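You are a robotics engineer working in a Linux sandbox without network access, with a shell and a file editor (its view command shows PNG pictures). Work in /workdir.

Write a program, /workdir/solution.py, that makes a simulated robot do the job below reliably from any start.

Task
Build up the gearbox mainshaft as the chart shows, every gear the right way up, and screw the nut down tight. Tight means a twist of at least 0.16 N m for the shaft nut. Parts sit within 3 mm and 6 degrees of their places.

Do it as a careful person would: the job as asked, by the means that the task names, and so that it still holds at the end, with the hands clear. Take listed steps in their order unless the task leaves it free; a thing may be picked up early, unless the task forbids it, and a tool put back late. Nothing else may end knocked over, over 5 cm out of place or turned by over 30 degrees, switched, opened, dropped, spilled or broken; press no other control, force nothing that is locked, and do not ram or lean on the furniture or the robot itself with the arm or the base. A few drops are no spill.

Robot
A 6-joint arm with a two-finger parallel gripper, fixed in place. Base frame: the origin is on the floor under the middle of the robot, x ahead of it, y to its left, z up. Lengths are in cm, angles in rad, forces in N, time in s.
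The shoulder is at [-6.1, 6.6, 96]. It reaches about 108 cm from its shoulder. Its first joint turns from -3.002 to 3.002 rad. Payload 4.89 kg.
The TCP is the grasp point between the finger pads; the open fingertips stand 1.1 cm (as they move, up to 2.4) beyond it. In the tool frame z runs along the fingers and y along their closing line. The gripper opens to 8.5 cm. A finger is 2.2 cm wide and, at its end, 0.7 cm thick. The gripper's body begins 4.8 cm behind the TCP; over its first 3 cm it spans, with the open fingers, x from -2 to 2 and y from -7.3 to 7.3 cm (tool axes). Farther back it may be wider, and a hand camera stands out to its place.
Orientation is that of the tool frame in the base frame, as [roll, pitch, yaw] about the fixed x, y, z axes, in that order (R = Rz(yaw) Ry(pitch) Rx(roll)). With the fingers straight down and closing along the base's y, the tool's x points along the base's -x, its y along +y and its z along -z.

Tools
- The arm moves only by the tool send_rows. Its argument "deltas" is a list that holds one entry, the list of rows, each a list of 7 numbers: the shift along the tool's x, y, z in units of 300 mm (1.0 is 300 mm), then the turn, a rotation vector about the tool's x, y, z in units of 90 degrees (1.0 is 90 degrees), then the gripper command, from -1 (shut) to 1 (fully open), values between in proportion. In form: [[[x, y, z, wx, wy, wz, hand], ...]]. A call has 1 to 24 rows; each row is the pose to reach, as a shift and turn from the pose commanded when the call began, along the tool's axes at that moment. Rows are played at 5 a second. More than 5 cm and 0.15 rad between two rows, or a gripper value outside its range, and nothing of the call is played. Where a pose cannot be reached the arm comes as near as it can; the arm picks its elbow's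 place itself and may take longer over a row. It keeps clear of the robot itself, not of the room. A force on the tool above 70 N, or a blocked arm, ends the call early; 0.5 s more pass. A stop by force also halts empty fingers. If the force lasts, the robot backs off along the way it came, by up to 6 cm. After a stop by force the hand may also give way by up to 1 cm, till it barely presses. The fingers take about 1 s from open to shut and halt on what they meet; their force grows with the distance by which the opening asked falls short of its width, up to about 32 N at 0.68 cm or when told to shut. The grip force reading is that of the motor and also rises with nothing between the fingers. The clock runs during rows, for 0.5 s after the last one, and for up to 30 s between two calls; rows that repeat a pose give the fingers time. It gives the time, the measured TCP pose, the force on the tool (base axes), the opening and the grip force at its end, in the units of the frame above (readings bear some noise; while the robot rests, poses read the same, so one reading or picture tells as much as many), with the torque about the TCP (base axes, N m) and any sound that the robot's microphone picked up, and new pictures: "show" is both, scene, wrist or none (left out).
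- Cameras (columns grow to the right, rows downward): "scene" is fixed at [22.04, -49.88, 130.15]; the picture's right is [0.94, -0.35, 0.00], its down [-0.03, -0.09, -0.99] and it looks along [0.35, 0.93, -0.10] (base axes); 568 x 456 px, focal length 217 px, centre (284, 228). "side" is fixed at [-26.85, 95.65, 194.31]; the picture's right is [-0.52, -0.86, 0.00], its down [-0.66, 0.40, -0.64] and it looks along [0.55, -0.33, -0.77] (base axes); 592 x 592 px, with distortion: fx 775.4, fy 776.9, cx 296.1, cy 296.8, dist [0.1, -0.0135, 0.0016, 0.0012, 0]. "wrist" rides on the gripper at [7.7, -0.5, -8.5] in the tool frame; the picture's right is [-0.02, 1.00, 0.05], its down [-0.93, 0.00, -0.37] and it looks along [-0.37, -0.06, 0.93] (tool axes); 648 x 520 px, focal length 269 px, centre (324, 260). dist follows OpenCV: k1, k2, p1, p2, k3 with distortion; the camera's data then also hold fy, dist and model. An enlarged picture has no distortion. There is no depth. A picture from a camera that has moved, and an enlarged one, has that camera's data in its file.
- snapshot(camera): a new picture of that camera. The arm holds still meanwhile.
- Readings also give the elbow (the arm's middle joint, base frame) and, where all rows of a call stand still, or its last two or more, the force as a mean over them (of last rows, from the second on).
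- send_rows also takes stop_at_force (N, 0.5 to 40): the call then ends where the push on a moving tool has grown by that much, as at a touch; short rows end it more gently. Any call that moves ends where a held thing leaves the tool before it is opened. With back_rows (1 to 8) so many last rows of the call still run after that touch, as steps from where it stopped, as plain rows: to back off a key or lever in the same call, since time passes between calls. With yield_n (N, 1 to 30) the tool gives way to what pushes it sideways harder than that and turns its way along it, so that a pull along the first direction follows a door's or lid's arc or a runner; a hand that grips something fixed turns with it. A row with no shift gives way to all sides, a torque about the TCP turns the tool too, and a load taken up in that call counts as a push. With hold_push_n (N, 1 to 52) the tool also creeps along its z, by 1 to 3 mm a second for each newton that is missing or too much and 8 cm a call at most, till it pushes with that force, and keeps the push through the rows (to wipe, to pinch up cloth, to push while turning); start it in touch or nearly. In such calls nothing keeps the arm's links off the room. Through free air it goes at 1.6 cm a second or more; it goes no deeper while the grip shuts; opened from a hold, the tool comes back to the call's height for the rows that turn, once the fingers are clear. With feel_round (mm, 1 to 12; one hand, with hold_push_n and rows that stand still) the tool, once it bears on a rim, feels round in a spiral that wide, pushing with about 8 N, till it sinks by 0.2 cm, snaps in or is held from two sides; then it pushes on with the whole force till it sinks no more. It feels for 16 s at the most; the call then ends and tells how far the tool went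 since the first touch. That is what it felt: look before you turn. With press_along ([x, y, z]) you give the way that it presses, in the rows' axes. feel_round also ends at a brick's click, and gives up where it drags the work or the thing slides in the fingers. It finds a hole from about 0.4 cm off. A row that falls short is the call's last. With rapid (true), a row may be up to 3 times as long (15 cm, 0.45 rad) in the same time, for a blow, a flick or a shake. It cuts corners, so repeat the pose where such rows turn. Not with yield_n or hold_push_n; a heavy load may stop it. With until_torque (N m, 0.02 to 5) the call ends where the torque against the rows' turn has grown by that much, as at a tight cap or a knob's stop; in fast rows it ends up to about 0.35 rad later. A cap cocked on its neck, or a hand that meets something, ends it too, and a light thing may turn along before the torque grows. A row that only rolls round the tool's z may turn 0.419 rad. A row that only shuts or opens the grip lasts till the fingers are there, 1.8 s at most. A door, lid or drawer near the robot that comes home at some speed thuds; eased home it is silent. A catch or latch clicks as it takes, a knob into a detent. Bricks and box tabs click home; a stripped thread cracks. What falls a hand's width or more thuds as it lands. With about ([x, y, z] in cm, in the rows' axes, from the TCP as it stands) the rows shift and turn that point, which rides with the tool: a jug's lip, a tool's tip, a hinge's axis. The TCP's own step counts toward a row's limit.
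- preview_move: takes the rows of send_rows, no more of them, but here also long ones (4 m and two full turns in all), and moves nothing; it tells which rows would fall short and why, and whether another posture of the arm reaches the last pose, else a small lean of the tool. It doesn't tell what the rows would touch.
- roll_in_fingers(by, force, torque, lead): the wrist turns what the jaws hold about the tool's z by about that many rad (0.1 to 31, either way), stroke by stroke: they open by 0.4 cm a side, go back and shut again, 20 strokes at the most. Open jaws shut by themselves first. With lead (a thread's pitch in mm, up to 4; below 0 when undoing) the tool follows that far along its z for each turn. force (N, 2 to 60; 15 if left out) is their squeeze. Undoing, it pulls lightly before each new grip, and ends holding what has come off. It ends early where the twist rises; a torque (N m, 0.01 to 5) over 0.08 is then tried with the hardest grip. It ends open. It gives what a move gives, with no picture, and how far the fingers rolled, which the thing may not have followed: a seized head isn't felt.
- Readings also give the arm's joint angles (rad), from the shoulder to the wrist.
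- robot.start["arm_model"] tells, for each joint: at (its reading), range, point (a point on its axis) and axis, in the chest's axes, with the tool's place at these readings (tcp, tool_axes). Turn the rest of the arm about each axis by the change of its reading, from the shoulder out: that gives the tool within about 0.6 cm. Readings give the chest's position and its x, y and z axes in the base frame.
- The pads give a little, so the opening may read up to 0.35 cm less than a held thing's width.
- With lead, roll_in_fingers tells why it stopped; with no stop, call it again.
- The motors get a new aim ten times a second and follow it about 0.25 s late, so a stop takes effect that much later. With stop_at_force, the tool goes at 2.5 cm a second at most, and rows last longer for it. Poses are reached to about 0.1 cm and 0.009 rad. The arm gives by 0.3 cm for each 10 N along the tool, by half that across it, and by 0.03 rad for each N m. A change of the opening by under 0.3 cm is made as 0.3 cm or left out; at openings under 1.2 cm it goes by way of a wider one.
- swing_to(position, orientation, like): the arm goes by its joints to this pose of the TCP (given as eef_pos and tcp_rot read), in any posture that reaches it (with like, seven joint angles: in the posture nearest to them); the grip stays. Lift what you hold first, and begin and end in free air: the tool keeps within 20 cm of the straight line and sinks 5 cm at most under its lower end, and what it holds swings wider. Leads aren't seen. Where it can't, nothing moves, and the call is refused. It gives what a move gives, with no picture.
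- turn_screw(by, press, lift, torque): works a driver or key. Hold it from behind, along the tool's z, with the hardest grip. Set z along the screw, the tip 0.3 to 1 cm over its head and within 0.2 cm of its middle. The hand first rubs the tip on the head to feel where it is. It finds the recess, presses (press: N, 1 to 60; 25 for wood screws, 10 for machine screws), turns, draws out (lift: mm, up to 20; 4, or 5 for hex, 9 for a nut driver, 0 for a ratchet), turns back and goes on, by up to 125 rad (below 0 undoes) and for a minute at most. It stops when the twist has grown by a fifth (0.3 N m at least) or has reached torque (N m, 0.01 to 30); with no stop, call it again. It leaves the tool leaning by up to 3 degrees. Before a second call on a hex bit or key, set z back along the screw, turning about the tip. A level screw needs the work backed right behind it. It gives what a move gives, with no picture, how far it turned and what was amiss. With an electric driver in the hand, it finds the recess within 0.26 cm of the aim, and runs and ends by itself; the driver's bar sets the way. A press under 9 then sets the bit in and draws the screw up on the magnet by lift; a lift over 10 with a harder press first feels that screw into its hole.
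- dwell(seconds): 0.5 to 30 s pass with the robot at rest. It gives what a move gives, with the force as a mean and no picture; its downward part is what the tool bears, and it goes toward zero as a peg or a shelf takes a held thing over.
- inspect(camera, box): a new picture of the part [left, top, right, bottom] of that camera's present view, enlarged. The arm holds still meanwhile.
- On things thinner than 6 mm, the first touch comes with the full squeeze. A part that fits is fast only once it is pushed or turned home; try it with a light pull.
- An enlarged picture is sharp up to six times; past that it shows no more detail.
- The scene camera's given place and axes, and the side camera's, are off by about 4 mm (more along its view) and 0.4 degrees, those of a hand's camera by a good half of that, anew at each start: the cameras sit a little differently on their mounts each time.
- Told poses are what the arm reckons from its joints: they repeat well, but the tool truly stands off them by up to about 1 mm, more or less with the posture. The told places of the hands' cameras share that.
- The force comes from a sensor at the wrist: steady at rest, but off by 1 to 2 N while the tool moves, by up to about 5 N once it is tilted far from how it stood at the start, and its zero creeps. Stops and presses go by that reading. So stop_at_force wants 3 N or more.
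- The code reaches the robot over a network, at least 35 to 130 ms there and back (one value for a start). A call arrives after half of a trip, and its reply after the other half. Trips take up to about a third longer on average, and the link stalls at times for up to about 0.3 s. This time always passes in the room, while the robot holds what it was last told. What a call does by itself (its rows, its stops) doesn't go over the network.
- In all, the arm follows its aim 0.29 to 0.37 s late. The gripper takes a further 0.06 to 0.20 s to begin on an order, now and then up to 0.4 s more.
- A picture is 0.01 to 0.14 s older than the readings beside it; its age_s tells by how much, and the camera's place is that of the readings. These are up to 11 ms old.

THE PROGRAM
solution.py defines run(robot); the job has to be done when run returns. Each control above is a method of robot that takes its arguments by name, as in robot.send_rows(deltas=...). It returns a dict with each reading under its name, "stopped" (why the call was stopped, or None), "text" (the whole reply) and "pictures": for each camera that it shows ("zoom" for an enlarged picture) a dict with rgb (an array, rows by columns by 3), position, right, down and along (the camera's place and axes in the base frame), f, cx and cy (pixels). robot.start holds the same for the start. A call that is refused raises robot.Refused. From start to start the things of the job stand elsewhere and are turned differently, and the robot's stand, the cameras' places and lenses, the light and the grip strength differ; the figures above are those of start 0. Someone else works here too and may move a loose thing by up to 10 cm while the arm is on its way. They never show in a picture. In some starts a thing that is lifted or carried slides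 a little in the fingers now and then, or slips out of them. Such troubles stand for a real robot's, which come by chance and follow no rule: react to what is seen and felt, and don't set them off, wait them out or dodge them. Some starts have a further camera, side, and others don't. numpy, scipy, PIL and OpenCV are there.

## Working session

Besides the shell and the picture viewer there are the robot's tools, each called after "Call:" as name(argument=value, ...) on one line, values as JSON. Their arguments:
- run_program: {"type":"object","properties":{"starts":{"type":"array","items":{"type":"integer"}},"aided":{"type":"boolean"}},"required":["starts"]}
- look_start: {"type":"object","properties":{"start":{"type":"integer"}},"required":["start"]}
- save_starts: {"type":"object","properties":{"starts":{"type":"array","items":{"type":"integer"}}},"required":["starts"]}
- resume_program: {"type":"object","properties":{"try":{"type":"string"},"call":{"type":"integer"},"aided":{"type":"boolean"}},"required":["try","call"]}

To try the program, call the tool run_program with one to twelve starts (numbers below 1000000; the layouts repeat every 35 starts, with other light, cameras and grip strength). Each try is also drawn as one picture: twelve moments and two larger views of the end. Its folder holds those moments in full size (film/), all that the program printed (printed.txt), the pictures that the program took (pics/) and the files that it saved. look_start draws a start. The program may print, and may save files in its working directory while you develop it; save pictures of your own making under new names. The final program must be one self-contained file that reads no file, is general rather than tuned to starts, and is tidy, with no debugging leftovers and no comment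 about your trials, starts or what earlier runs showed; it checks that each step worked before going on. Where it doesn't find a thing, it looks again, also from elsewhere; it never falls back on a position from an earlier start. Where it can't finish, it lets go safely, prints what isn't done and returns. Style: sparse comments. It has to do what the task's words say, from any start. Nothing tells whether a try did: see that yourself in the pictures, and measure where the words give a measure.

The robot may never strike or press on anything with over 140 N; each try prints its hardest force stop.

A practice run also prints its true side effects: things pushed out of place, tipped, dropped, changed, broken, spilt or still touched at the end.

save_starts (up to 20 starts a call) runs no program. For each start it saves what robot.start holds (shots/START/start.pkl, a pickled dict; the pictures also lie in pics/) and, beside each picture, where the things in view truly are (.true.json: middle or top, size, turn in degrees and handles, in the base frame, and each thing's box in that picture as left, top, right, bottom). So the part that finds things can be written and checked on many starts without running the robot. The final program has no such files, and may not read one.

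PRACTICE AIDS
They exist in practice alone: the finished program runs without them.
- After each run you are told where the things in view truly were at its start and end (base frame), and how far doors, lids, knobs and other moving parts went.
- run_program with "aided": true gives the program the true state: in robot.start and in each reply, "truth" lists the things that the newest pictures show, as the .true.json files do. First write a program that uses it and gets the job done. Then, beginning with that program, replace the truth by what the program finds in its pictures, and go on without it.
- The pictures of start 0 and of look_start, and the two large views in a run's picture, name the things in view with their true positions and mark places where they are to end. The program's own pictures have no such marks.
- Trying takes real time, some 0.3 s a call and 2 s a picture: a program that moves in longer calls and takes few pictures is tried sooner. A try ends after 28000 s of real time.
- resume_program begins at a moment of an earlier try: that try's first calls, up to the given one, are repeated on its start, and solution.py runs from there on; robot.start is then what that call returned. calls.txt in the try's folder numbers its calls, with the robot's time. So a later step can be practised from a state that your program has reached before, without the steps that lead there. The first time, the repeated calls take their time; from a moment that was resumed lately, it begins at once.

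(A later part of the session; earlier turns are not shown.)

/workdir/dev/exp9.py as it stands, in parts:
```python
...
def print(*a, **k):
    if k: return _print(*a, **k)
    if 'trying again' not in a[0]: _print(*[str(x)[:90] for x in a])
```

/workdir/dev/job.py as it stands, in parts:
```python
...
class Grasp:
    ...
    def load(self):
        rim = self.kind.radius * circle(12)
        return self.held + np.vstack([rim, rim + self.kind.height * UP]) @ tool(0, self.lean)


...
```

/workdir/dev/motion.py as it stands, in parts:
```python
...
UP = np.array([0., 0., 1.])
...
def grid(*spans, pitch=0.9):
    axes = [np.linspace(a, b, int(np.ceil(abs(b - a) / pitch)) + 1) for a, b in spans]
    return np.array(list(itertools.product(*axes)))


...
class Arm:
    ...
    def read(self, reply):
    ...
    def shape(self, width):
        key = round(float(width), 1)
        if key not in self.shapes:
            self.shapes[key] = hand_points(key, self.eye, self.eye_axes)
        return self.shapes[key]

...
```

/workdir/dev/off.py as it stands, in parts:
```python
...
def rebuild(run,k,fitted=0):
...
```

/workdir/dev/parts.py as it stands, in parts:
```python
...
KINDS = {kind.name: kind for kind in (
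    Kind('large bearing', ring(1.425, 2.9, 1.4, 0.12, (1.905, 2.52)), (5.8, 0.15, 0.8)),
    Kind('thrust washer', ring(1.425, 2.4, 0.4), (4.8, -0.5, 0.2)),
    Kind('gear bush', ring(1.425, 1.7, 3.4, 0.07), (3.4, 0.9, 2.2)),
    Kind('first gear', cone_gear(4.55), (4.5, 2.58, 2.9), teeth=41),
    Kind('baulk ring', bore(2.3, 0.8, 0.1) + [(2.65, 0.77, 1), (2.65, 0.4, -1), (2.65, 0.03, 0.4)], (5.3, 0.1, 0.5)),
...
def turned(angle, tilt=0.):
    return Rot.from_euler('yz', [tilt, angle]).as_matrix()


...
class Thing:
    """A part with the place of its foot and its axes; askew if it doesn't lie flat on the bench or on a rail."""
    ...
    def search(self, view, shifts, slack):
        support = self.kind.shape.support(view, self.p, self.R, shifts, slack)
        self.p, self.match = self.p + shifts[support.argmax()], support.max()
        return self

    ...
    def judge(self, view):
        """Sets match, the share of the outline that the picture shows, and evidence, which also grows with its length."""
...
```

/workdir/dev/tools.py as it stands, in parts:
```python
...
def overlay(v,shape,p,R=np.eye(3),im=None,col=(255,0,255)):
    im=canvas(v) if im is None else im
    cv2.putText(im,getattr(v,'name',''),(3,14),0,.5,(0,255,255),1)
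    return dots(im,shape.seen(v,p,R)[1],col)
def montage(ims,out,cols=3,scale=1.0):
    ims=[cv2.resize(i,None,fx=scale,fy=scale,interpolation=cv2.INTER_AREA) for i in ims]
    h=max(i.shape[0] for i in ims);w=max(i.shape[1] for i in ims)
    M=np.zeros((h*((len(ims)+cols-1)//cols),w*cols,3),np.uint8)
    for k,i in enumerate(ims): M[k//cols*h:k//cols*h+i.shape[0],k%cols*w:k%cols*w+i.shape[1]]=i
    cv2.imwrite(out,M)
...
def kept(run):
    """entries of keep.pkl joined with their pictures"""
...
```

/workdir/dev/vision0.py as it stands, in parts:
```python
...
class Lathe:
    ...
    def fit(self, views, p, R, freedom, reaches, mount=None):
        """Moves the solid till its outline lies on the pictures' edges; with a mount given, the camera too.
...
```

```bash
cd /workdir && cat > /tmp/s.py <<'E'
exec(open('/workdir/dev/off.py').read())
ims=[]; j=rebuild('035',104,6); K=KINDS['baulk ring']
for e in [e for e in kept('runs/035_start104') if e['tag']=='seat' and e['data'][0]=='baulk ring'][-3:]:
    v=EV(e); v.screens=j.bench.screens; P=e['data'][1]
    T=[Thing(K,P+r*UP).fit(v,[.1,.1,.2,0,0,0],(0.2, 0.12, 0.08, 0.05, 0.04)) for r in (0,.3,.6,.9)]
    t2=Thing(K,P).search(v,grid((-.2,.2),(-.2,.2),(-.1,.1),pitch=.05),.03).fit(v,[.1,.1,.2,0,0,0],(.08,.05,.04))
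    print([(t.p-P,round(t.match,2)) for t in T+[t2]], Thing(K,P).judge(v).match)
    ims+= [overlay(v,K.shape,T[0].p)]
montage(ims,'/tmp/m.png',3,.65)
E
python3 /tmp/s.py | sed 's/np.float64//g;s/array//g'
```

```text
[(([0.  , 0.03, 0.04]), (0.5)), (([0.  , 0.01, 0.27]), (0.34)), (([-0.02,  0.01,  0.61]), (0.22)), (([-0.02,  0.03,  0.87]), (0.24)), (([ 0.07,  0.18, -0.01]), (0.8))] 0.3498233480386301
[(([ 0.01,  0.  , -0.01]), (0.43)), (([-0.01,  0.  ,  0.28]), (0.32)), (([-0.01, -0.01,  0.6 ]), (0.18)), (([-0.02,  0.  ,  0.89]), (0.18)), (([-0.05,  0.14,  0.02]), (0.83))] 0.3999196579972189
[(([0.  , 0.08, 0.03]), (0.83)), (([-0.  ,  0.01,  0.26]), (0.33)), (([-0.01,  0.  ,  0.61]), (0.21)), (([-0.01,  0.04,  0.84]), (0.26)), (([ 0.06,  0.15, -0.02]), (0.83))] 0.3855265466889851
```

```bash
cd /workdir && cat > /tmp/s.py <<'E'
exec(open('/workdir/dev/off.py').read())
from multiprocessing import Pool
cv2.setNumThreads(1)
def work(r):
    run,k=re.search(r'(\d+)_start(\d+)',r).groups(); j=rebuild(run,int(k),19); out=[]
    for e in kept(r):
        if e['tag']!='seat': continue
        v=EV(e); v.screens=j.bench.screens[:e['data'][-1]]; P=e['data'][1]; K=KINDS[e['data'][0]]; A=np.radians([0,15,30,45] if K.shape.hexagon else [0]); fr=[.1,.1,.2,0,0,K.shape.hexagon]
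        a=max((Thing(K,P+r*UP,turned(x)).fit(v,fr,(0.2, 0.12, 0.08, 0.05, 0.04)) for r in (0,.3,.6,.9) for x in A),key=lambda t:t.match)
        S=grid((-.2,.2),(-.2,.2),(-.15,.15),pitch=.05)
        b=max((Thing(K,P+r*UP,turned(x)).search(v,S,.04).fit(v,fr,(0.12, 0.08, 0.05, 0.04)) for r in (0,.3,.6,.9) for x in A),key=lambda t:t.match)
        out.append((K.name,k,a.match,np.linalg.norm(a.p-P),b.match,np.linalg.norm(b.p-P)))
    return out
R=sum(Pool(2).map(work,sorted(glob.glob('runs/03[035]_*'))),[]); pickle.dump(R,open('/tmp/R.pkl','wb'))
for n in KINDS:
    X=np.array([r[2:] for r in R if r[0]==n]); pos=X[:,[0,2]].max(1)>.55; P=X[pos]; N=X[~pos]
    C=np.where(P[:,:1]>P[:,2:3],P[:,:2],P[:,2:])
    print('%-14s %3d old %.2f %.2f new %.2f %.2f both %.2f %.2f | neg %d'%(n,len(P),P[:,0].min(),P[:,1].max(),P[:,2].min(),P[:,3].max(),C[:,0].min(),C[:,1].max(),len(N)),N[:,[0,2]].max(0) if len(N) else '')
E
time python3 /tmp/s.py
```

```text
large bearing   34 old 0.73 0.09 new 0.73 0.10 both 0.73 0.10 | neg 4 [0.15 0.15]
thrust washer   68 old 0.79 0.09 new 0.76 0.20 both 0.79 0.17 | neg 0 
gear bush       68 old 0.77 0.10 new 0.78 0.16 both 0.78 0.14 | neg 4 [0.17 0.32]
first gear      34 old 0.71 0.11 new 0.70 0.17 both 0.71 0.17 | neg 4 [0.21 0.24]
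baulk ring      71 old 0.41 0.11 new 0.78 0.23 both 0.79 0.23 | neg 4 [0.22 0.23]
synchro hub     34 old 0.76 0.10 new 0.76 0.11 both 0.76 0.10 | neg 4 [0.13 0.13]
second gear     34 old 0.72 0.09 new 0.71 0.16 both 0.72 0.16 | neg 0 
third gear      34 old 0.74 0.06 new 0.73 0.19 both 0.74 0.12 | neg 4 [0.22 0.22]
wide spacer     34 old 0.74 0.11 new 0.75 0.16 both 0.75 0.15 | neg 10 [0.18 0.22]
fourth gear     34 old 0.73 0.08 new 0.72 0.20 both 0.73 0.11 | neg 10 [0.23 0.25]
blue shim       35 old 0.21 0.08 new 0.71 0.38 both 0.71 0.38 | neg 1 [0.2  0.22]
small bearing   34 old 0.77 0.21 new 0.77 0.19 both 0.77 0.19 | neg 10 [0.2  0.24]
narrow spacer   34 old 0.71 0.07 new 0.71 0.23 both 0.71 0.16 | neg 0 
fifth gear      34 old 0.74 0.10 new 0.69 0.21 both 0.74 0.10 | neg 2 [0.28 0.27]
lock washer     34 old 0.69 0.08 new 0.71 0.25 both 0.71 0.20 | neg 0 
shaft nut       33 old 0.70 0.10 new 0.70 0.27 both 0.70 0.27 | neg 0 
real	1m20.034s
user	2m10.534s
sys	0m1.535s
```

```bash
cd /workdir && python3 -c "
import pickle
for r in pickle.load(open('/tmp/R.pkl','rb')):
    if r[2]<.6 and r[4]>.55: print(r[:2],[round(float(x),2) for x in r[2:]])"; sed -i 's/S=grid((-.2,.2),(-.2,.2),(-.15,.15),pitch=.05)/S=sheet(np.zeros(3),.16,.04).reshape(-1,3)@v.axes.T/' /tmp/s.py; python3 /tmp/s.py
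```

```text
('baulk ring', '114') [0.41, 0.02, 0.85, 0.15]
('blue shim', '90') [0.21, 0.03, 0.71, 0.38]
('baulk ring', '104') [0.5, 0.05, 0.84, 0.12]
('baulk ring', '104') [0.43, 0.02, 0.83, 0.16]
large bearing   34 old 0.73 0.09 new 0.72 0.11 both 0.73 0.09 | neg 4 [0.15 0.15]
thrust washer   68 old 0.79 0.09 new 0.79 0.11 both 0.79 0.11 | neg 0 
gear bush       68 old 0.77 0.10 new 0.77 0.12 both 0.77 0.11 | neg 4 [0.17 0.23]
first gear      34 old 0.71 0.11 new 0.71 0.11 both 0.71 0.11 | neg 4 [0.21 0.21]
baulk ring      71 old 0.41 0.11 new 0.79 0.12 both 0.79 0.12 | neg 4 [0.22 0.27]
synchro hub     34 old 0.76 0.10 new 0.76 0.11 both 0.76 0.11 | neg 4 [0.13 0.14]
second gear     34 old 0.72 0.09 new 0.72 0.09 both 0.72 0.09 | neg 0 
third gear      34 old 0.74 0.06 new 0.74 0.08 both 0.74 0.08 | neg 4 [0.22 0.22]
wide spacer     34 old 0.74 0.11 new 0.74 0.10 both 0.74 0.10 | neg 10 [0.18 0.18]
fourth gear     34 old 0.73 0.08 new 0.73 0.10 both 0.73 0.08 | neg 10 [0.23 0.24]
blue shim       34 old 0.72 0.08 new 0.73 0.11 both 0.73 0.11 | neg 2 [0.21 0.21]
small bearing   34 old 0.77 0.21 new 0.77 0.22 both 0.77 0.21 | neg 10 [0.2  0.25]
narrow spacer   34 old 0.71 0.07 new 0.71 0.11 both 0.71 0.11 | neg 0 
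fifth gear      34 old 0.74 0.10 new 0.74 0.10 both 0.74 0.10 | neg 2 [0.28 0.29]
lock washer     34 old 0.69 0.08 new 0.69 0.10 both 0.69 0.10 | neg 0 
shaft nut       33 old 0.70 0.10 new 0.69 0.11 both 0.70 0.11 | neg 0 
```

```bash
cd /workdir && sed -i 's/S=sheet(np.zeros(3),.16,.04).reshape(-1,3)@v.axes.T/S=sheet(np.zeros(3),.12,.04).reshape(-1,3)/' /tmp/s.py; python3 /tmp/s.py;  python3 -c "
import pickle
for r in pickle.load(open('/tmp/R.pkl','rb')):
    if r[4]>.55 and r[5]>.17: print(r[:2],[round(float(x),2) for x in r[2:]])"
```

```text
large bearing   34 old 0.73 0.09 new 0.72 0.08 both 0.73 0.09 | neg 4 [0.15 0.15]
thrust washer   68 old 0.79 0.09 new 0.77 0.12 both 0.79 0.11 | neg 0 
gear bush       68 old 0.77 0.10 new 0.77 0.12 both 0.77 0.12 | neg 4 [0.17 0.21]
first gear      34 old 0.71 0.11 new 0.70 0.16 both 0.71 0.16 | neg 4 [0.21 0.19]
baulk ring      71 old 0.41 0.11 new 0.78 0.15 both 0.79 0.15 | neg 4 [0.22 0.2 ]
synchro hub     34 old 0.76 0.10 new 0.76 0.09 both 0.76 0.10 | neg 4 [0.13 0.14]
second gear     34 old 0.72 0.09 new 0.72 0.09 both 0.72 0.09 | neg 0 
third gear      34 old 0.74 0.06 new 0.74 0.10 both 0.74 0.07 | neg 4 [0.22 0.22]
wide spacer     34 old 0.74 0.11 new 0.75 0.11 both 0.75 0.11 | neg 10 [0.18 0.2 ]
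fourth gear     34 old 0.73 0.08 new 0.73 0.13 both 0.73 0.13 | neg 10 [0.23 0.25]
blue shim       34 old 0.72 0.08 new 0.73 0.13 both 0.73 0.12 | neg 2 [0.21 0.21]
small bearing   34 old 0.77 0.21 new 0.77 0.24 both 0.77 0.21 | neg 10 [0.2  0.24]
narrow spacer   34 old 0.71 0.07 new 0.71 0.12 both 0.71 0.10 | neg 0 
fifth gear      34 old 0.74 0.10 new 0.70 0.13 both 0.74 0.10 | neg 2 [0.28 0.27]
lock washer     34 old 0.69 0.08 new 0.69 0.19 both 0.69 0.13 | neg 0 
shaft nut       33 old 0.70 0.10 new 0.70 0.12 both 0.70 0.12 | neg 0 
('small bearing', '85') [0.82, 0.21, 0.81, 0.24]
('lock washer', '90') [0.87, 0.05, 0.82, 0.19]
```

```bash
cd /workdir && sed -i 's/search(v,S,.04).fit(v,fr,(0.12,/search(v,S,.04).fit(v,fr,(0.2, 0.12,/' /tmp/s.py; python3 /tmp/s.py | cut -c1-18,47-; awk '/===== small bearing/{f=1} /===== fifth/{f=0} f' runs/030_start85/log.txt | grep "STOP\|SEATED\|wrung\|====" | cut -c1-110
```

```text
large bearing   34 both 0.73 0.09 | neg 4 [0.15 0.15]
thrust washer   68 both 0.79 0.16 | neg 0 
gear bush       68 both 0.77 0.12 | neg 4 [0.17 0.22]
first gear      34 both 0.71 0.16 | neg 4 [0.21 0.19]
baulk ring      71 both 0.79 0.15 | neg 4 [0.22 0.21]
synchro hub     34 both 0.76 0.10 | neg 4 [0.13 0.13]
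second gear     34 both 0.72 0.09 | neg 0 
third gear      34 both 0.74 0.07 | neg 4 [0.22 0.19]
wide spacer     34 both 0.75 0.11 | neg 10 [0.18 0.2 ]
fourth gear     34 both 0.73 0.13 | neg 10 [0.23 0.23]
blue shim       34 both 0.73 0.15 | neg 2 [0.21 0.22]
small bearing   34 both 0.77 0.21 | neg 10 [0.2  0.24]
narrow spacer   34 both 0.71 0.10 | neg 0 
fifth gear      34 both 0.74 0.10 | neg 2 [0.28 0.27]
lock washer     34 both 0.69 0.13 | neg 0 
shaft nut       33 both 0.70 0.12 | neg 0 
 875.0 ===== small bearing 21.0
 916.8    STOP z 21.33 off [ 0.03 -0.02] | F [-0.6 -0.2 -2.3] T [0.21, -0.18, -0.09] w 4.67 g 35.0 stopped in 
 923.9      wrung z 21.26 | F [ 0.4 -1.6 -0.7] T [0.2, -0.13, -0.04] w 4.67 g 34.4
 926.5    STOP z 21.21 off [ 0.05 -0.02] | F [ 0.  -1.1 -2.2] T [0.18, -0.09, -0.05] w 4.67 g 34.8 stopped in 
 931.5   SEATED [-0.   -0.05  0.2 ] m 0.82 
 931.5 ===== narrow spacer 22.2
 952.7    STOP z 25.69 off [0.05 0.01] | F [ 0.1  0.2 -0.7] T [0.09, -0.04, -0.06] w 2.81 g 31.4 stopped in ro
 959.0    STOP z 22.30 off [ 0.03 -0.  ] | F [-0.3  0.3 -0.6] T [0.16, -0.14, -0.08] w 2.81 g 31.2 stopped in 
 963.4      wrung z 22.29 | F [1.5 1.8 2.7] T [0.28, -0.03, -0.04] w 2.81 g 31.4
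 968.8   SEATED [0.   0.   0.05] m 0.80 
```

```bash
cd /workdir && cat build.sh && wc -l dev/{motion,vision0,parts,survey,job,log}.py && cat dev/survey.py
```

```text
cd /workdir/dev && cat motion.py vision0.py parts.py survey.py job.py log.py $1 > ../solution.py && python3 -m py_compile ../solution.py
  265 dev/motion.py
  271 dev/vision0.py
  252 dev/parts.py
  313 dev/survey.py
  487 dev/job.py
   39 dev/log.py
 1627 total


class Trouble(Exception):
    pass


class Bench:
    """What the hand's camera has found: the shaft, the fixed things round it and the loose parts."""

    def __init__(self, robot, arm):
        self.robot, self.arm = robot, arm
        self.lens = View(robot.start['pictures']['wrist'])
        self.mount = np.zeros(6)
        self.shaft = self.way = self.room = None
        self.things, self.places, self.screens, self.doubts = [], [], [], []

    def pixels(self, points, p, R):
        d = ((points - p) @ R - self.arm.eye) @ self.arm.eye_axes
        return self.lens.centre + self.lens.f * d[:, :2] / np.maximum(d[:, 2:], 1e-3)

    def snapshot(self):
        return View(self.robot.snapshot(camera='wrist')['pictures']['wrist'], self.mount)

    def zoom(self, centre, radius, height=0.):
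        rim = centre + radius * circle(12)
        size = self.lens.size
        pixels = np.clip(self.pixels(np.vstack([rim, rim + height * UP]), self.arm.p, self.arm.R), 0, size)
        half = size / 2 * np.clip((np.ptp(pixels, axis=0) / size).max(), 1 / 6, 1)
        middle = np.clip((pixels.min(0) + pixels.max(0)) / 2, half, size - half)
        box = [int(round(edge)) for edge in np.r_[middle - half, middle + half]]
        return View(self.robot.inspect(camera='wrist', box=box)['pictures']['zoom'], self.mount, self.screens)

    def sees(self, p, R, centre, radius, flattest=0.75):
        """Whether a disc of the bench is well in view: past the fingers and, if it is small, past the shaft."""
        eye, rim = p + R @ self.arm.eye, centre + radius * circle(12)
        rays, slant = (rim - eye) @ R, np.hypot(*(eye - centre)[:2]) / (eye - centre)[2]
        return (self.lens.shows(self.pixels(rim, p, R)).all() and np.all(-rays[:, 0] < 0.68 * rays[:, 2])
                and 0.15 * (radius < 8) <= slant < flattest and (radius > 8 or self.room.distance(np.linspace(centre, eye, 20)[5:]).min() > 2.5))

    def look(self, centre, radius, side=0., other=None):
        """An enlarged picture of a disc of the bench; side turns the viewpoint round it, and it keeps apart from the other view's."""
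        arm = self.arm
        if side or not self.sees(arm.p, arm.R, centre, radius):
            poses = []
            for turn, slant, lean, distance in itertools.product(np.arange(-2, 2.1, 0.4), (0.2, 0.35, 0.5, 0.62, 0.75, 0.9), (-0.1, 0.1), (26, 40, 45)):
                azimuth = radial(centre) + turn
                R, sight = tool(azimuth, slant + lean), tool(azimuth, slant)[:, 2]
                if not other or sight @ (centre - other.eye) < 0.96 * np.linalg.norm(centre - other.eye):
                    poses.append((abs(turn - side) + abs(slant - 0.3) + 10 * max(slant - 0.62, 0) + abs(distance - 41) / 30 + lean,
                                  centre - distance * sight - R @ arm.eye, R))
            if not any(self.sees(p, R, centre, radius, 1.3) and self.visit(p, R) for _, p, R in sorted(poses, key=lambda pose: pose[0])):
                return None
        return self.zoom(centre, radius, 2.5)

    def visit(self, p, R, margin=2.5):
        """Takes the open hand to a viewpoint, if it can get there."""
        q = inverse(p, R)
        if q is None or q[2] < 0.3 or self.arm.clearance(q, 8.5) < margin:
            return False
        self.arm.opening = 8.5
        try:
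            return self.arm.travel(p, R, rest=2)
        except Blocked:
            return False

    def hover(self, eye, azimuth, lean=0.05):
        any(self.visit(eye - R @ self.arm.eye, R, 0) for R in (tool(azimuth, lean + more) for more in np.arange(0, 0.75, 0.08)))
        return self.snapshot()

    def find_shaft(self):
        arm, level = self.arm, SHOULDER[2] - 21
        arm.opening, arm.room = 8.5, Room(level + 3)
        views = [View(self.robot.start['pictures'][name]) for name in ('wrist', 'scene')]
        facing = np.arctan2(*(arm.p - SHOULDER)[1::-1])
        for turn in (0., 0.7, -0.7, 1.4, -1.4):
            if turn:
                views.append(self.hover(SHOULDER + 38 * heading(facing + turn) + 32 * UP, facing + turn))
            spot = spot_plate(views, level)
            if spot is None:
                continue
            arm.room.put('shaft', spot, spot, 14, level + SHAFT_TOP + 1)
            azimuth = radial(spot) + turn / 2
            views += [self.hover(spot - 15 * heading(azimuth + side) + 43 * UP, azimuth) for side in (-0.9, 0.9)]
            plate = measure_plate(views[-2:], spot)
            if plate and self.measure_shaft(*plate):
                return
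        raise Trouble('the shaft was not found')

    def measure_shaft(self, plate, way):
        """Views from all round fix both the shaft and how the camera sits on the hand."""
        arm, shaft, wide, close = self.arm, plate - PLATE[2] * UP, [], []
        arm.room.put('shaft', shaft, shaft, 2.5, shaft[2] + SHAFT_TOP + 0.8)
        for turn, lean, *offset in ((0, 0, 0, 0, 5.5), (-1, 0, 3, 6, 4.5), (-2.1, 0, 0, 0, 5), (1, 0, 3, -6, 4.5), (2.1, 0, 0, 0, 5),
                                    (0.8, 0.77, 2, 0, 5), (0, 0.77, 2, 0, 5), (-0.8, 0.77, 2, 0, 5)):
            R = tool(radial(shaft) + turn, lean)
            p = shaft + SHAFT_TOP * UP - R @ offset
            if inverse(p, R) is not None:
                if not arm.travel(p, R, rest=4):
                    arm.line(arm.p + 8 * UP)
                    return False
                wide.append(self.snapshot())
                close.append(self.zoom(shaft + 20 * UP, 2, 9))
        match, shaft, mount = fit_shaft(wide, close, shaft)
        if match < 0.44:
            return False
        self.shaft, self.way, self.mount = shaft, way, mount
        self.room = room = arm.room = Room(shaft[2] + 3.5)
        for radius, top in ((0.8, SHAFT_TOP), (1.2, 22), (1.4, 14.5), (2.2, 4.4), (3.7, 2.5)):
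            room.put(('shaft', top), shaft, shaft, radius, shaft[2] + top)
        room.put('set screw', shaft, shaft - 4.8 * way, 0.5, shaft[2] + 2.3)
        across = np.cross(UP, way)
        for k in range(-2, 3):
            middle = shaft + 2.35 * k * way
            room.put(('plate', k), middle - 6.3 * across, middle + 6.3 * across, 1.4, shaft[2] + PLATE[2])
        for corner in itertools.product((-4.7, 4.7), (-6.2, 6.2)):
            bolt = shaft + corner[0] * way + corner[1] * across
            room.put(corner, bolt, bolt, 0.9, shaft[2] + 1.7)
        room.put_chart(*find_chart(wide, shaft, way), 22)
        self.screens.append((SHAFT, shaft))
        return True

    def check_chart(self):
        """The chart stands loose, so a part that falls may have pushed it."""
        azimuth = radial(self.shaft)
        views = [self.hover(self.shaft - 15 * heading(azimuth + side) + 43 * UP, azimuth + 0.3, 0.65) for side in (-1.2, 0, 1.2)]
        self.room.put_chart(*find_chart(views, self.shaft, self.way), 22)

    def occupy(self, thing):
        kind, profile, sway = thing.kind, thing.kind.shape.profile, np.hypot(*thing.R[:2, 2])
        for k, ring in enumerate((profile[profile[:, 0] > kind.radius - 0.3], profile[profile[:, 1] > kind.height - 0.5])):
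            a, b = (thing.p + z * thing.R[:, 2] for z in (ring[:, 1].min(), ring[:, 1].max()))
            self.room.put((thing, k), a, b, ring[:, 0].max(), max(a[2], b[2]) + sway * ring[:, 0].max(), min(a[2], b[2]) - sway * ring[:, 0].max())

    def add_to_stack(self, kind, seat):
        self.occupy(Thing(kind, self.shaft + seat * UP))
        self.screens.append((kind.shape, self.shaft + seat * UP))

    def keys(self):
        return [(thing, k) for thing in self.things for k in (0, 1)]

    def note(self, thing):
        for other in list(self.things):
            same = 1.5 * (other.kind.name == thing.kind.name) if thing.askew or other.askew else max(other.kind.radius, thing.kind.radius)
            if np.hypot(*(other.middle - thing.middle)[:2]) < same:
                self.forget(other)
        self.things.append(thing)
        self.occupy(thing)

    def forget(self, thing):
        self.things.remove(thing)
        del self.room.blocks[thing, 0], self.room.blocks[thing, 1]

    def round_shaft(self, p):
        return np.hypot(*(p - self.shaft)[:2]) < 2

    def examine(self, spot, side=0., kinds=FORMS):
        """Looks closely at a spot and notes the parts that lie there; a doubtful one gets a look from another side."""
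        centre = np.r_[spot[:2], self.shaft[2]]
        view = self.look(centre, 5.2, side)
        things = [identify(view, spot, centre[2], kinds) for spot in round_spots(view, centre, 5)[:3]] if view else []
        for thing in sorted(things, key=lambda thing: thing.evidence):
            known = any(np.linalg.norm(other.p - thing.p) < (other.kind.radius if thing.evidence < 0.7 * other.evidence else 0.3 * (other.kind is thing.kind))
                        for other in self.things)
            if not known and thing.match > (0.62 if thing.kind.shape.hexagon else 0.52):
                whole = view.shows(view.project(thing.points())).mean() > 0.9
                if whole and (side or (thing.match > 0.66 and not thing.kind.inverted)):
                    self.note(thing)
                elif not side:
                    self.examine(thing.p, 0.4)

    def scan(self, centres, side=0.):
        """Looks over squares of the bench for parts that aren't noted yet."""
        views = []
        for centre in centres:
            view = self.look(centre, 16, side)
            if view is None:
                continue
            views.append(view)
            for spot in round_spots(view, centre, 21)[:30]:
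                if self.room.distance(np.array([[*spot[:2], self.shaft[2]]]), skip=('bench',))[0] > 0.5:
                    thing = identify(view, spot, self.shaft[2])
                    if thing.match > 0.33:
                        self.examine(thing.p)
        return views

    def squares(self, depths, offsets):
        return [self.shaft + depth * self.way + offset * np.cross(UP, self.way) for offset in offsets for depth in depths]

    def named(self, name):
        return [thing for thing in self.things if thing.kind.name == name]

    def missing(self, names):
        return Counter(names) - Counter(thing.kind.name for thing in self.things)

    def survey(self):
        names, views = [name for name, _ in CHART], self.scan(self.squares((-9, 10), (-39, -13, 13, 39)))
        for centre in self.squares((26,), (-24, 48, -48)):
            if self.missing(names):
                self.scan([centre])
        for name in Counter(thing.kind.name for thing in self.things) - Counter(names):
            doubtful = min(self.named(name), key=lambda thing: thing.match)
            self.forget(doubtful)
            self.examine(doubtful.p, -0.4, [kind for kind in FORMS if kind.name != name])
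        self.confirm([thing for thing in self.things if thing.kind.height < 0.5 and thing.p[2] < self.shaft[2] + 0.6])
        self.seek(names, self.shaft)
        self.places = np.array([thing.p for thing in self.things]).reshape(-1, 3)
        raised = self.places[self.places[:, 2] > self.shaft[2] + 0.6]
        sides = np.sign((raised - self.shaft) @ np.cross(UP, self.way))
        for side in set(sides):
            a, b = find_rail(views, raised[sides == side], self.way)
            self.room.put(('rail', side), a, b, 0.8, self.shaft[2] + RAIL_TOP)
            self.room.put(('rail foot', side), a, b, 1.6, self.shaft[2] + 0.4)

    def unexplained(self, thing, seat):
        """Whether a sighting is neither a noted part, nor one that is fitted below the seat, nor one that has twice led nowhere."""
        if self.round_shaft(thing.middle):
            return thing.p[2] > self.shaft[2] + seat - 0.4
        return (all(np.hypot(*(other.middle - thing.middle)[:2]) > (1.5 if other.kind.name == thing.kind.name else 0.3) for other in self.things)
                and sum(np.linalg.norm(thing.middle - spot) < 0.4 for spot in self.doubts) < 2)

    def can_rest(self, thing):
        """Whether a pose is neither sunk into fixed things nor in mid air."""
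        points = thing.points()
        lowest = points[:, 2].min() - self.shaft[2]
        return self.round_shaft(thing.middle) or (lowest > -0.4 and self.room.distance(points, ('bench', *self.keys())).min() > -0.8
                                                  and min(lowest, self.room.distance(points, ('bench',)).min()) < 1.5)

    def size_up(self, name, spot, seat, half=2):
        """Looks from two sides for the named part, in any pose, near a spot; notes it if it is there."""
        first = self.look(spot, half + 3.5, 0.7)
        views = [first, first and self.look(spot, half + 3.5, -0.7, first)]
        things = [thing for thing in locate(views, name, spot, half) if self.unexplained(thing, seat) and self.can_rest(thing)] if all(views) else []
        if things: log('size_up', spot, _t(things[0])); [keep('close', v, name, spot, list(_TRUTH[0]), []) for v in views]  #DEV
        if not things or things[0].match < 0.48 or things[0].evidence < (0.3 if things[0].kind.shape.hexagon else 0.4):
            return False
        thing = things[0]
        if thing.R[2, 2] < (0.3 if thing.kind.inverted else 0) and (thing.kind.inverted or not thing.kind.teeth):
            thing.reverse()
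        if thing.kind.radius * np.hypot(*thing.R[:2, 2]) < 0.28 and abs(thing.p[2] - self.shaft[2]) < 0.15:
            thing = Thing(thing.kind, np.r_[thing.p[:2], self.shaft[2]], turned(np.arctan2(thing.R[1, 0], thing.R[0, 0])))
        self.note(thing)
        return True

    def confirm(self, things, seat=SHAFT_TOP):
        """Checks noted parts from two sides, since one view leaves their height and tilt in doubt."""
        for thing in things:
            if thing in self.things:
                self.forget(thing)
                if not self.size_up(thing.kind.name, np.r_[thing.p[:2], self.shaft[2]], seat) and thing.match > 0.65:
                    self.note(thing)

    def rummage(self, view, centre, name, seat, near, tried):
        """Follows up the likeliest signs of a part that doesn't lie flat."""
        leads, things = 0, tumbled(view, name, [centre, *(centre + 10.5 * circle(8))], 5.5)
        for thing in sorted(things, key=lambda thing: min(np.hypot(*(thing.p - near)[:2]) / 14, 1) - thing.evidence - 0.8 * thing.R[2, 2]):
            spot = np.r_[thing.middle[:2], self.shaft[2]]
            if (leads < 4 and thing.evidence > 0 and self.unexplained(thing, seat) and all(np.linalg.norm(spot - other) > 1.5 for other in tried)
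                    and self.room.distance(thing.middle[None], ('bench', *self.keys()))[0] > -0.8):
                leads += 1
                tried.append(spot)
                if self.size_up(name, spot, seat):
                    return

    def seated(self, kind, height):
        """Whether the part is seen level at its height on the shaft, from either of two sides."""
        place, looks = self.shaft + height * UP, 0
        for turn in (0, 0.6, -0.6, 1.2, -1.2):
            R = tool(radial(place) + turn, 0.7)
            if looks < 2 and self.visit(place + kind.grip[2] * UP - 10 * R[:, 2], R, 0.5):
                looks += 1
                view = self.zoom(place - 0.5 * UP, kind.radius + 1, kind.height + 2)
                things = [Thing(kind, place + rise * UP, turned(angle)).fit(view, [0.1, 0.1, 0.2, 0, 0, kind.shape.hexagon], (0.2, 0.12, 0.08, 0.05, 0.04))
                          for rise in (0, 0.3, 0.6, 0.9) for angle in np.radians([0, 15, 30, 45] if kind.shape.hexagon else [0])]
                seen = max(things, key=lambda thing: thing.match)
                log('  SEATED', seen.p - place, 'm %.2f' % seen.match, true(kind, place)); keep('seat', view, kind.name, place, 0)  #DEV
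                if seen.match > 0.6 and np.linalg.norm(seen.p - place) < 0.24:
                    return True
        return False

    def search_shaft(self, name, seat):
        """A part that came loose over the shaft may hang on a step or sit cocked."""
        heights = [step for step in (27, 21.5, 14.2, seat + 3.4) if step > seat + 2] + [seat]
        any(self.size_up(name, self.shaft + height * UP, seat, 3) for height in heights if height < SHAFT_TOP)

    def seek(self, names, near, seat=SHAFT_TOP):
        """Searches outward from a place, and again from other sides, till the named parts are all noted."""
        centres = sorted(self.squares((-14, 0, 14, 28), (-46, -23, 0, 23, 46)), key=lambda centre: np.linalg.norm(centre - near))
        tried = []
        for k, (side, centre) in enumerate(itertools.product((0.7, -0.7), [np.r_[near[:2], self.shaft[2]]] + centres)):
            for name in self.missing(names) if k == (0 if self.round_shaft(near) and near[2] < self.shaft[2] + SHAFT_TOP else 1) else ():
                self.search_shaft(name, seat)
            if not self.missing(names):
                break
            known = list(self.things)
            for view in self.scan([centre], side):
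                self.confirm([thing for thing in self.things if thing not in known], seat)
                for name in self.missing(names):
                    self.rummage(view, centre, name, seat, near, tried)

    def free_places(self, kind):
        """Places to lay a part down, with most room first: on a rail for a thin one, else amid where the parts lay."""
        if kind.height < 0.5:
            return [place for place in self.places if place[2] > self.shaft[2] + 0.6 and
                    all(np.hypot(*(thing.p - place)[:2]) > thing.kind.radius + kind.radius + 0.5 for thing in self.things)]
        spots = sheet(self.shaft, 50, 2.).reshape(-1, 3)
        spots = spots[(Delaunay(self.places[:, :2]).find_simplex(spots[:, :2]) >= 0) & (np.abs(np.hypot(*(spots - SHOULDER)[:, :2].T) - 68) < 14)]

        def room(spot):
            approach = spot - np.arange(0, 17, 2)[:, None] * heading(radial(spot))
            return min((self.room.distance(approach, ('bench',)) - np.r_[max(kind.radius, 3) + 2, np.full(8, 4)]).min(),
                       np.linalg.norm(approach - self.shaft, axis=1).min() - 13)

        return sorted(spots[self.room.distance(spots, ('bench',)) > kind.radius + 1], key=room, reverse=True)[:25]
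```

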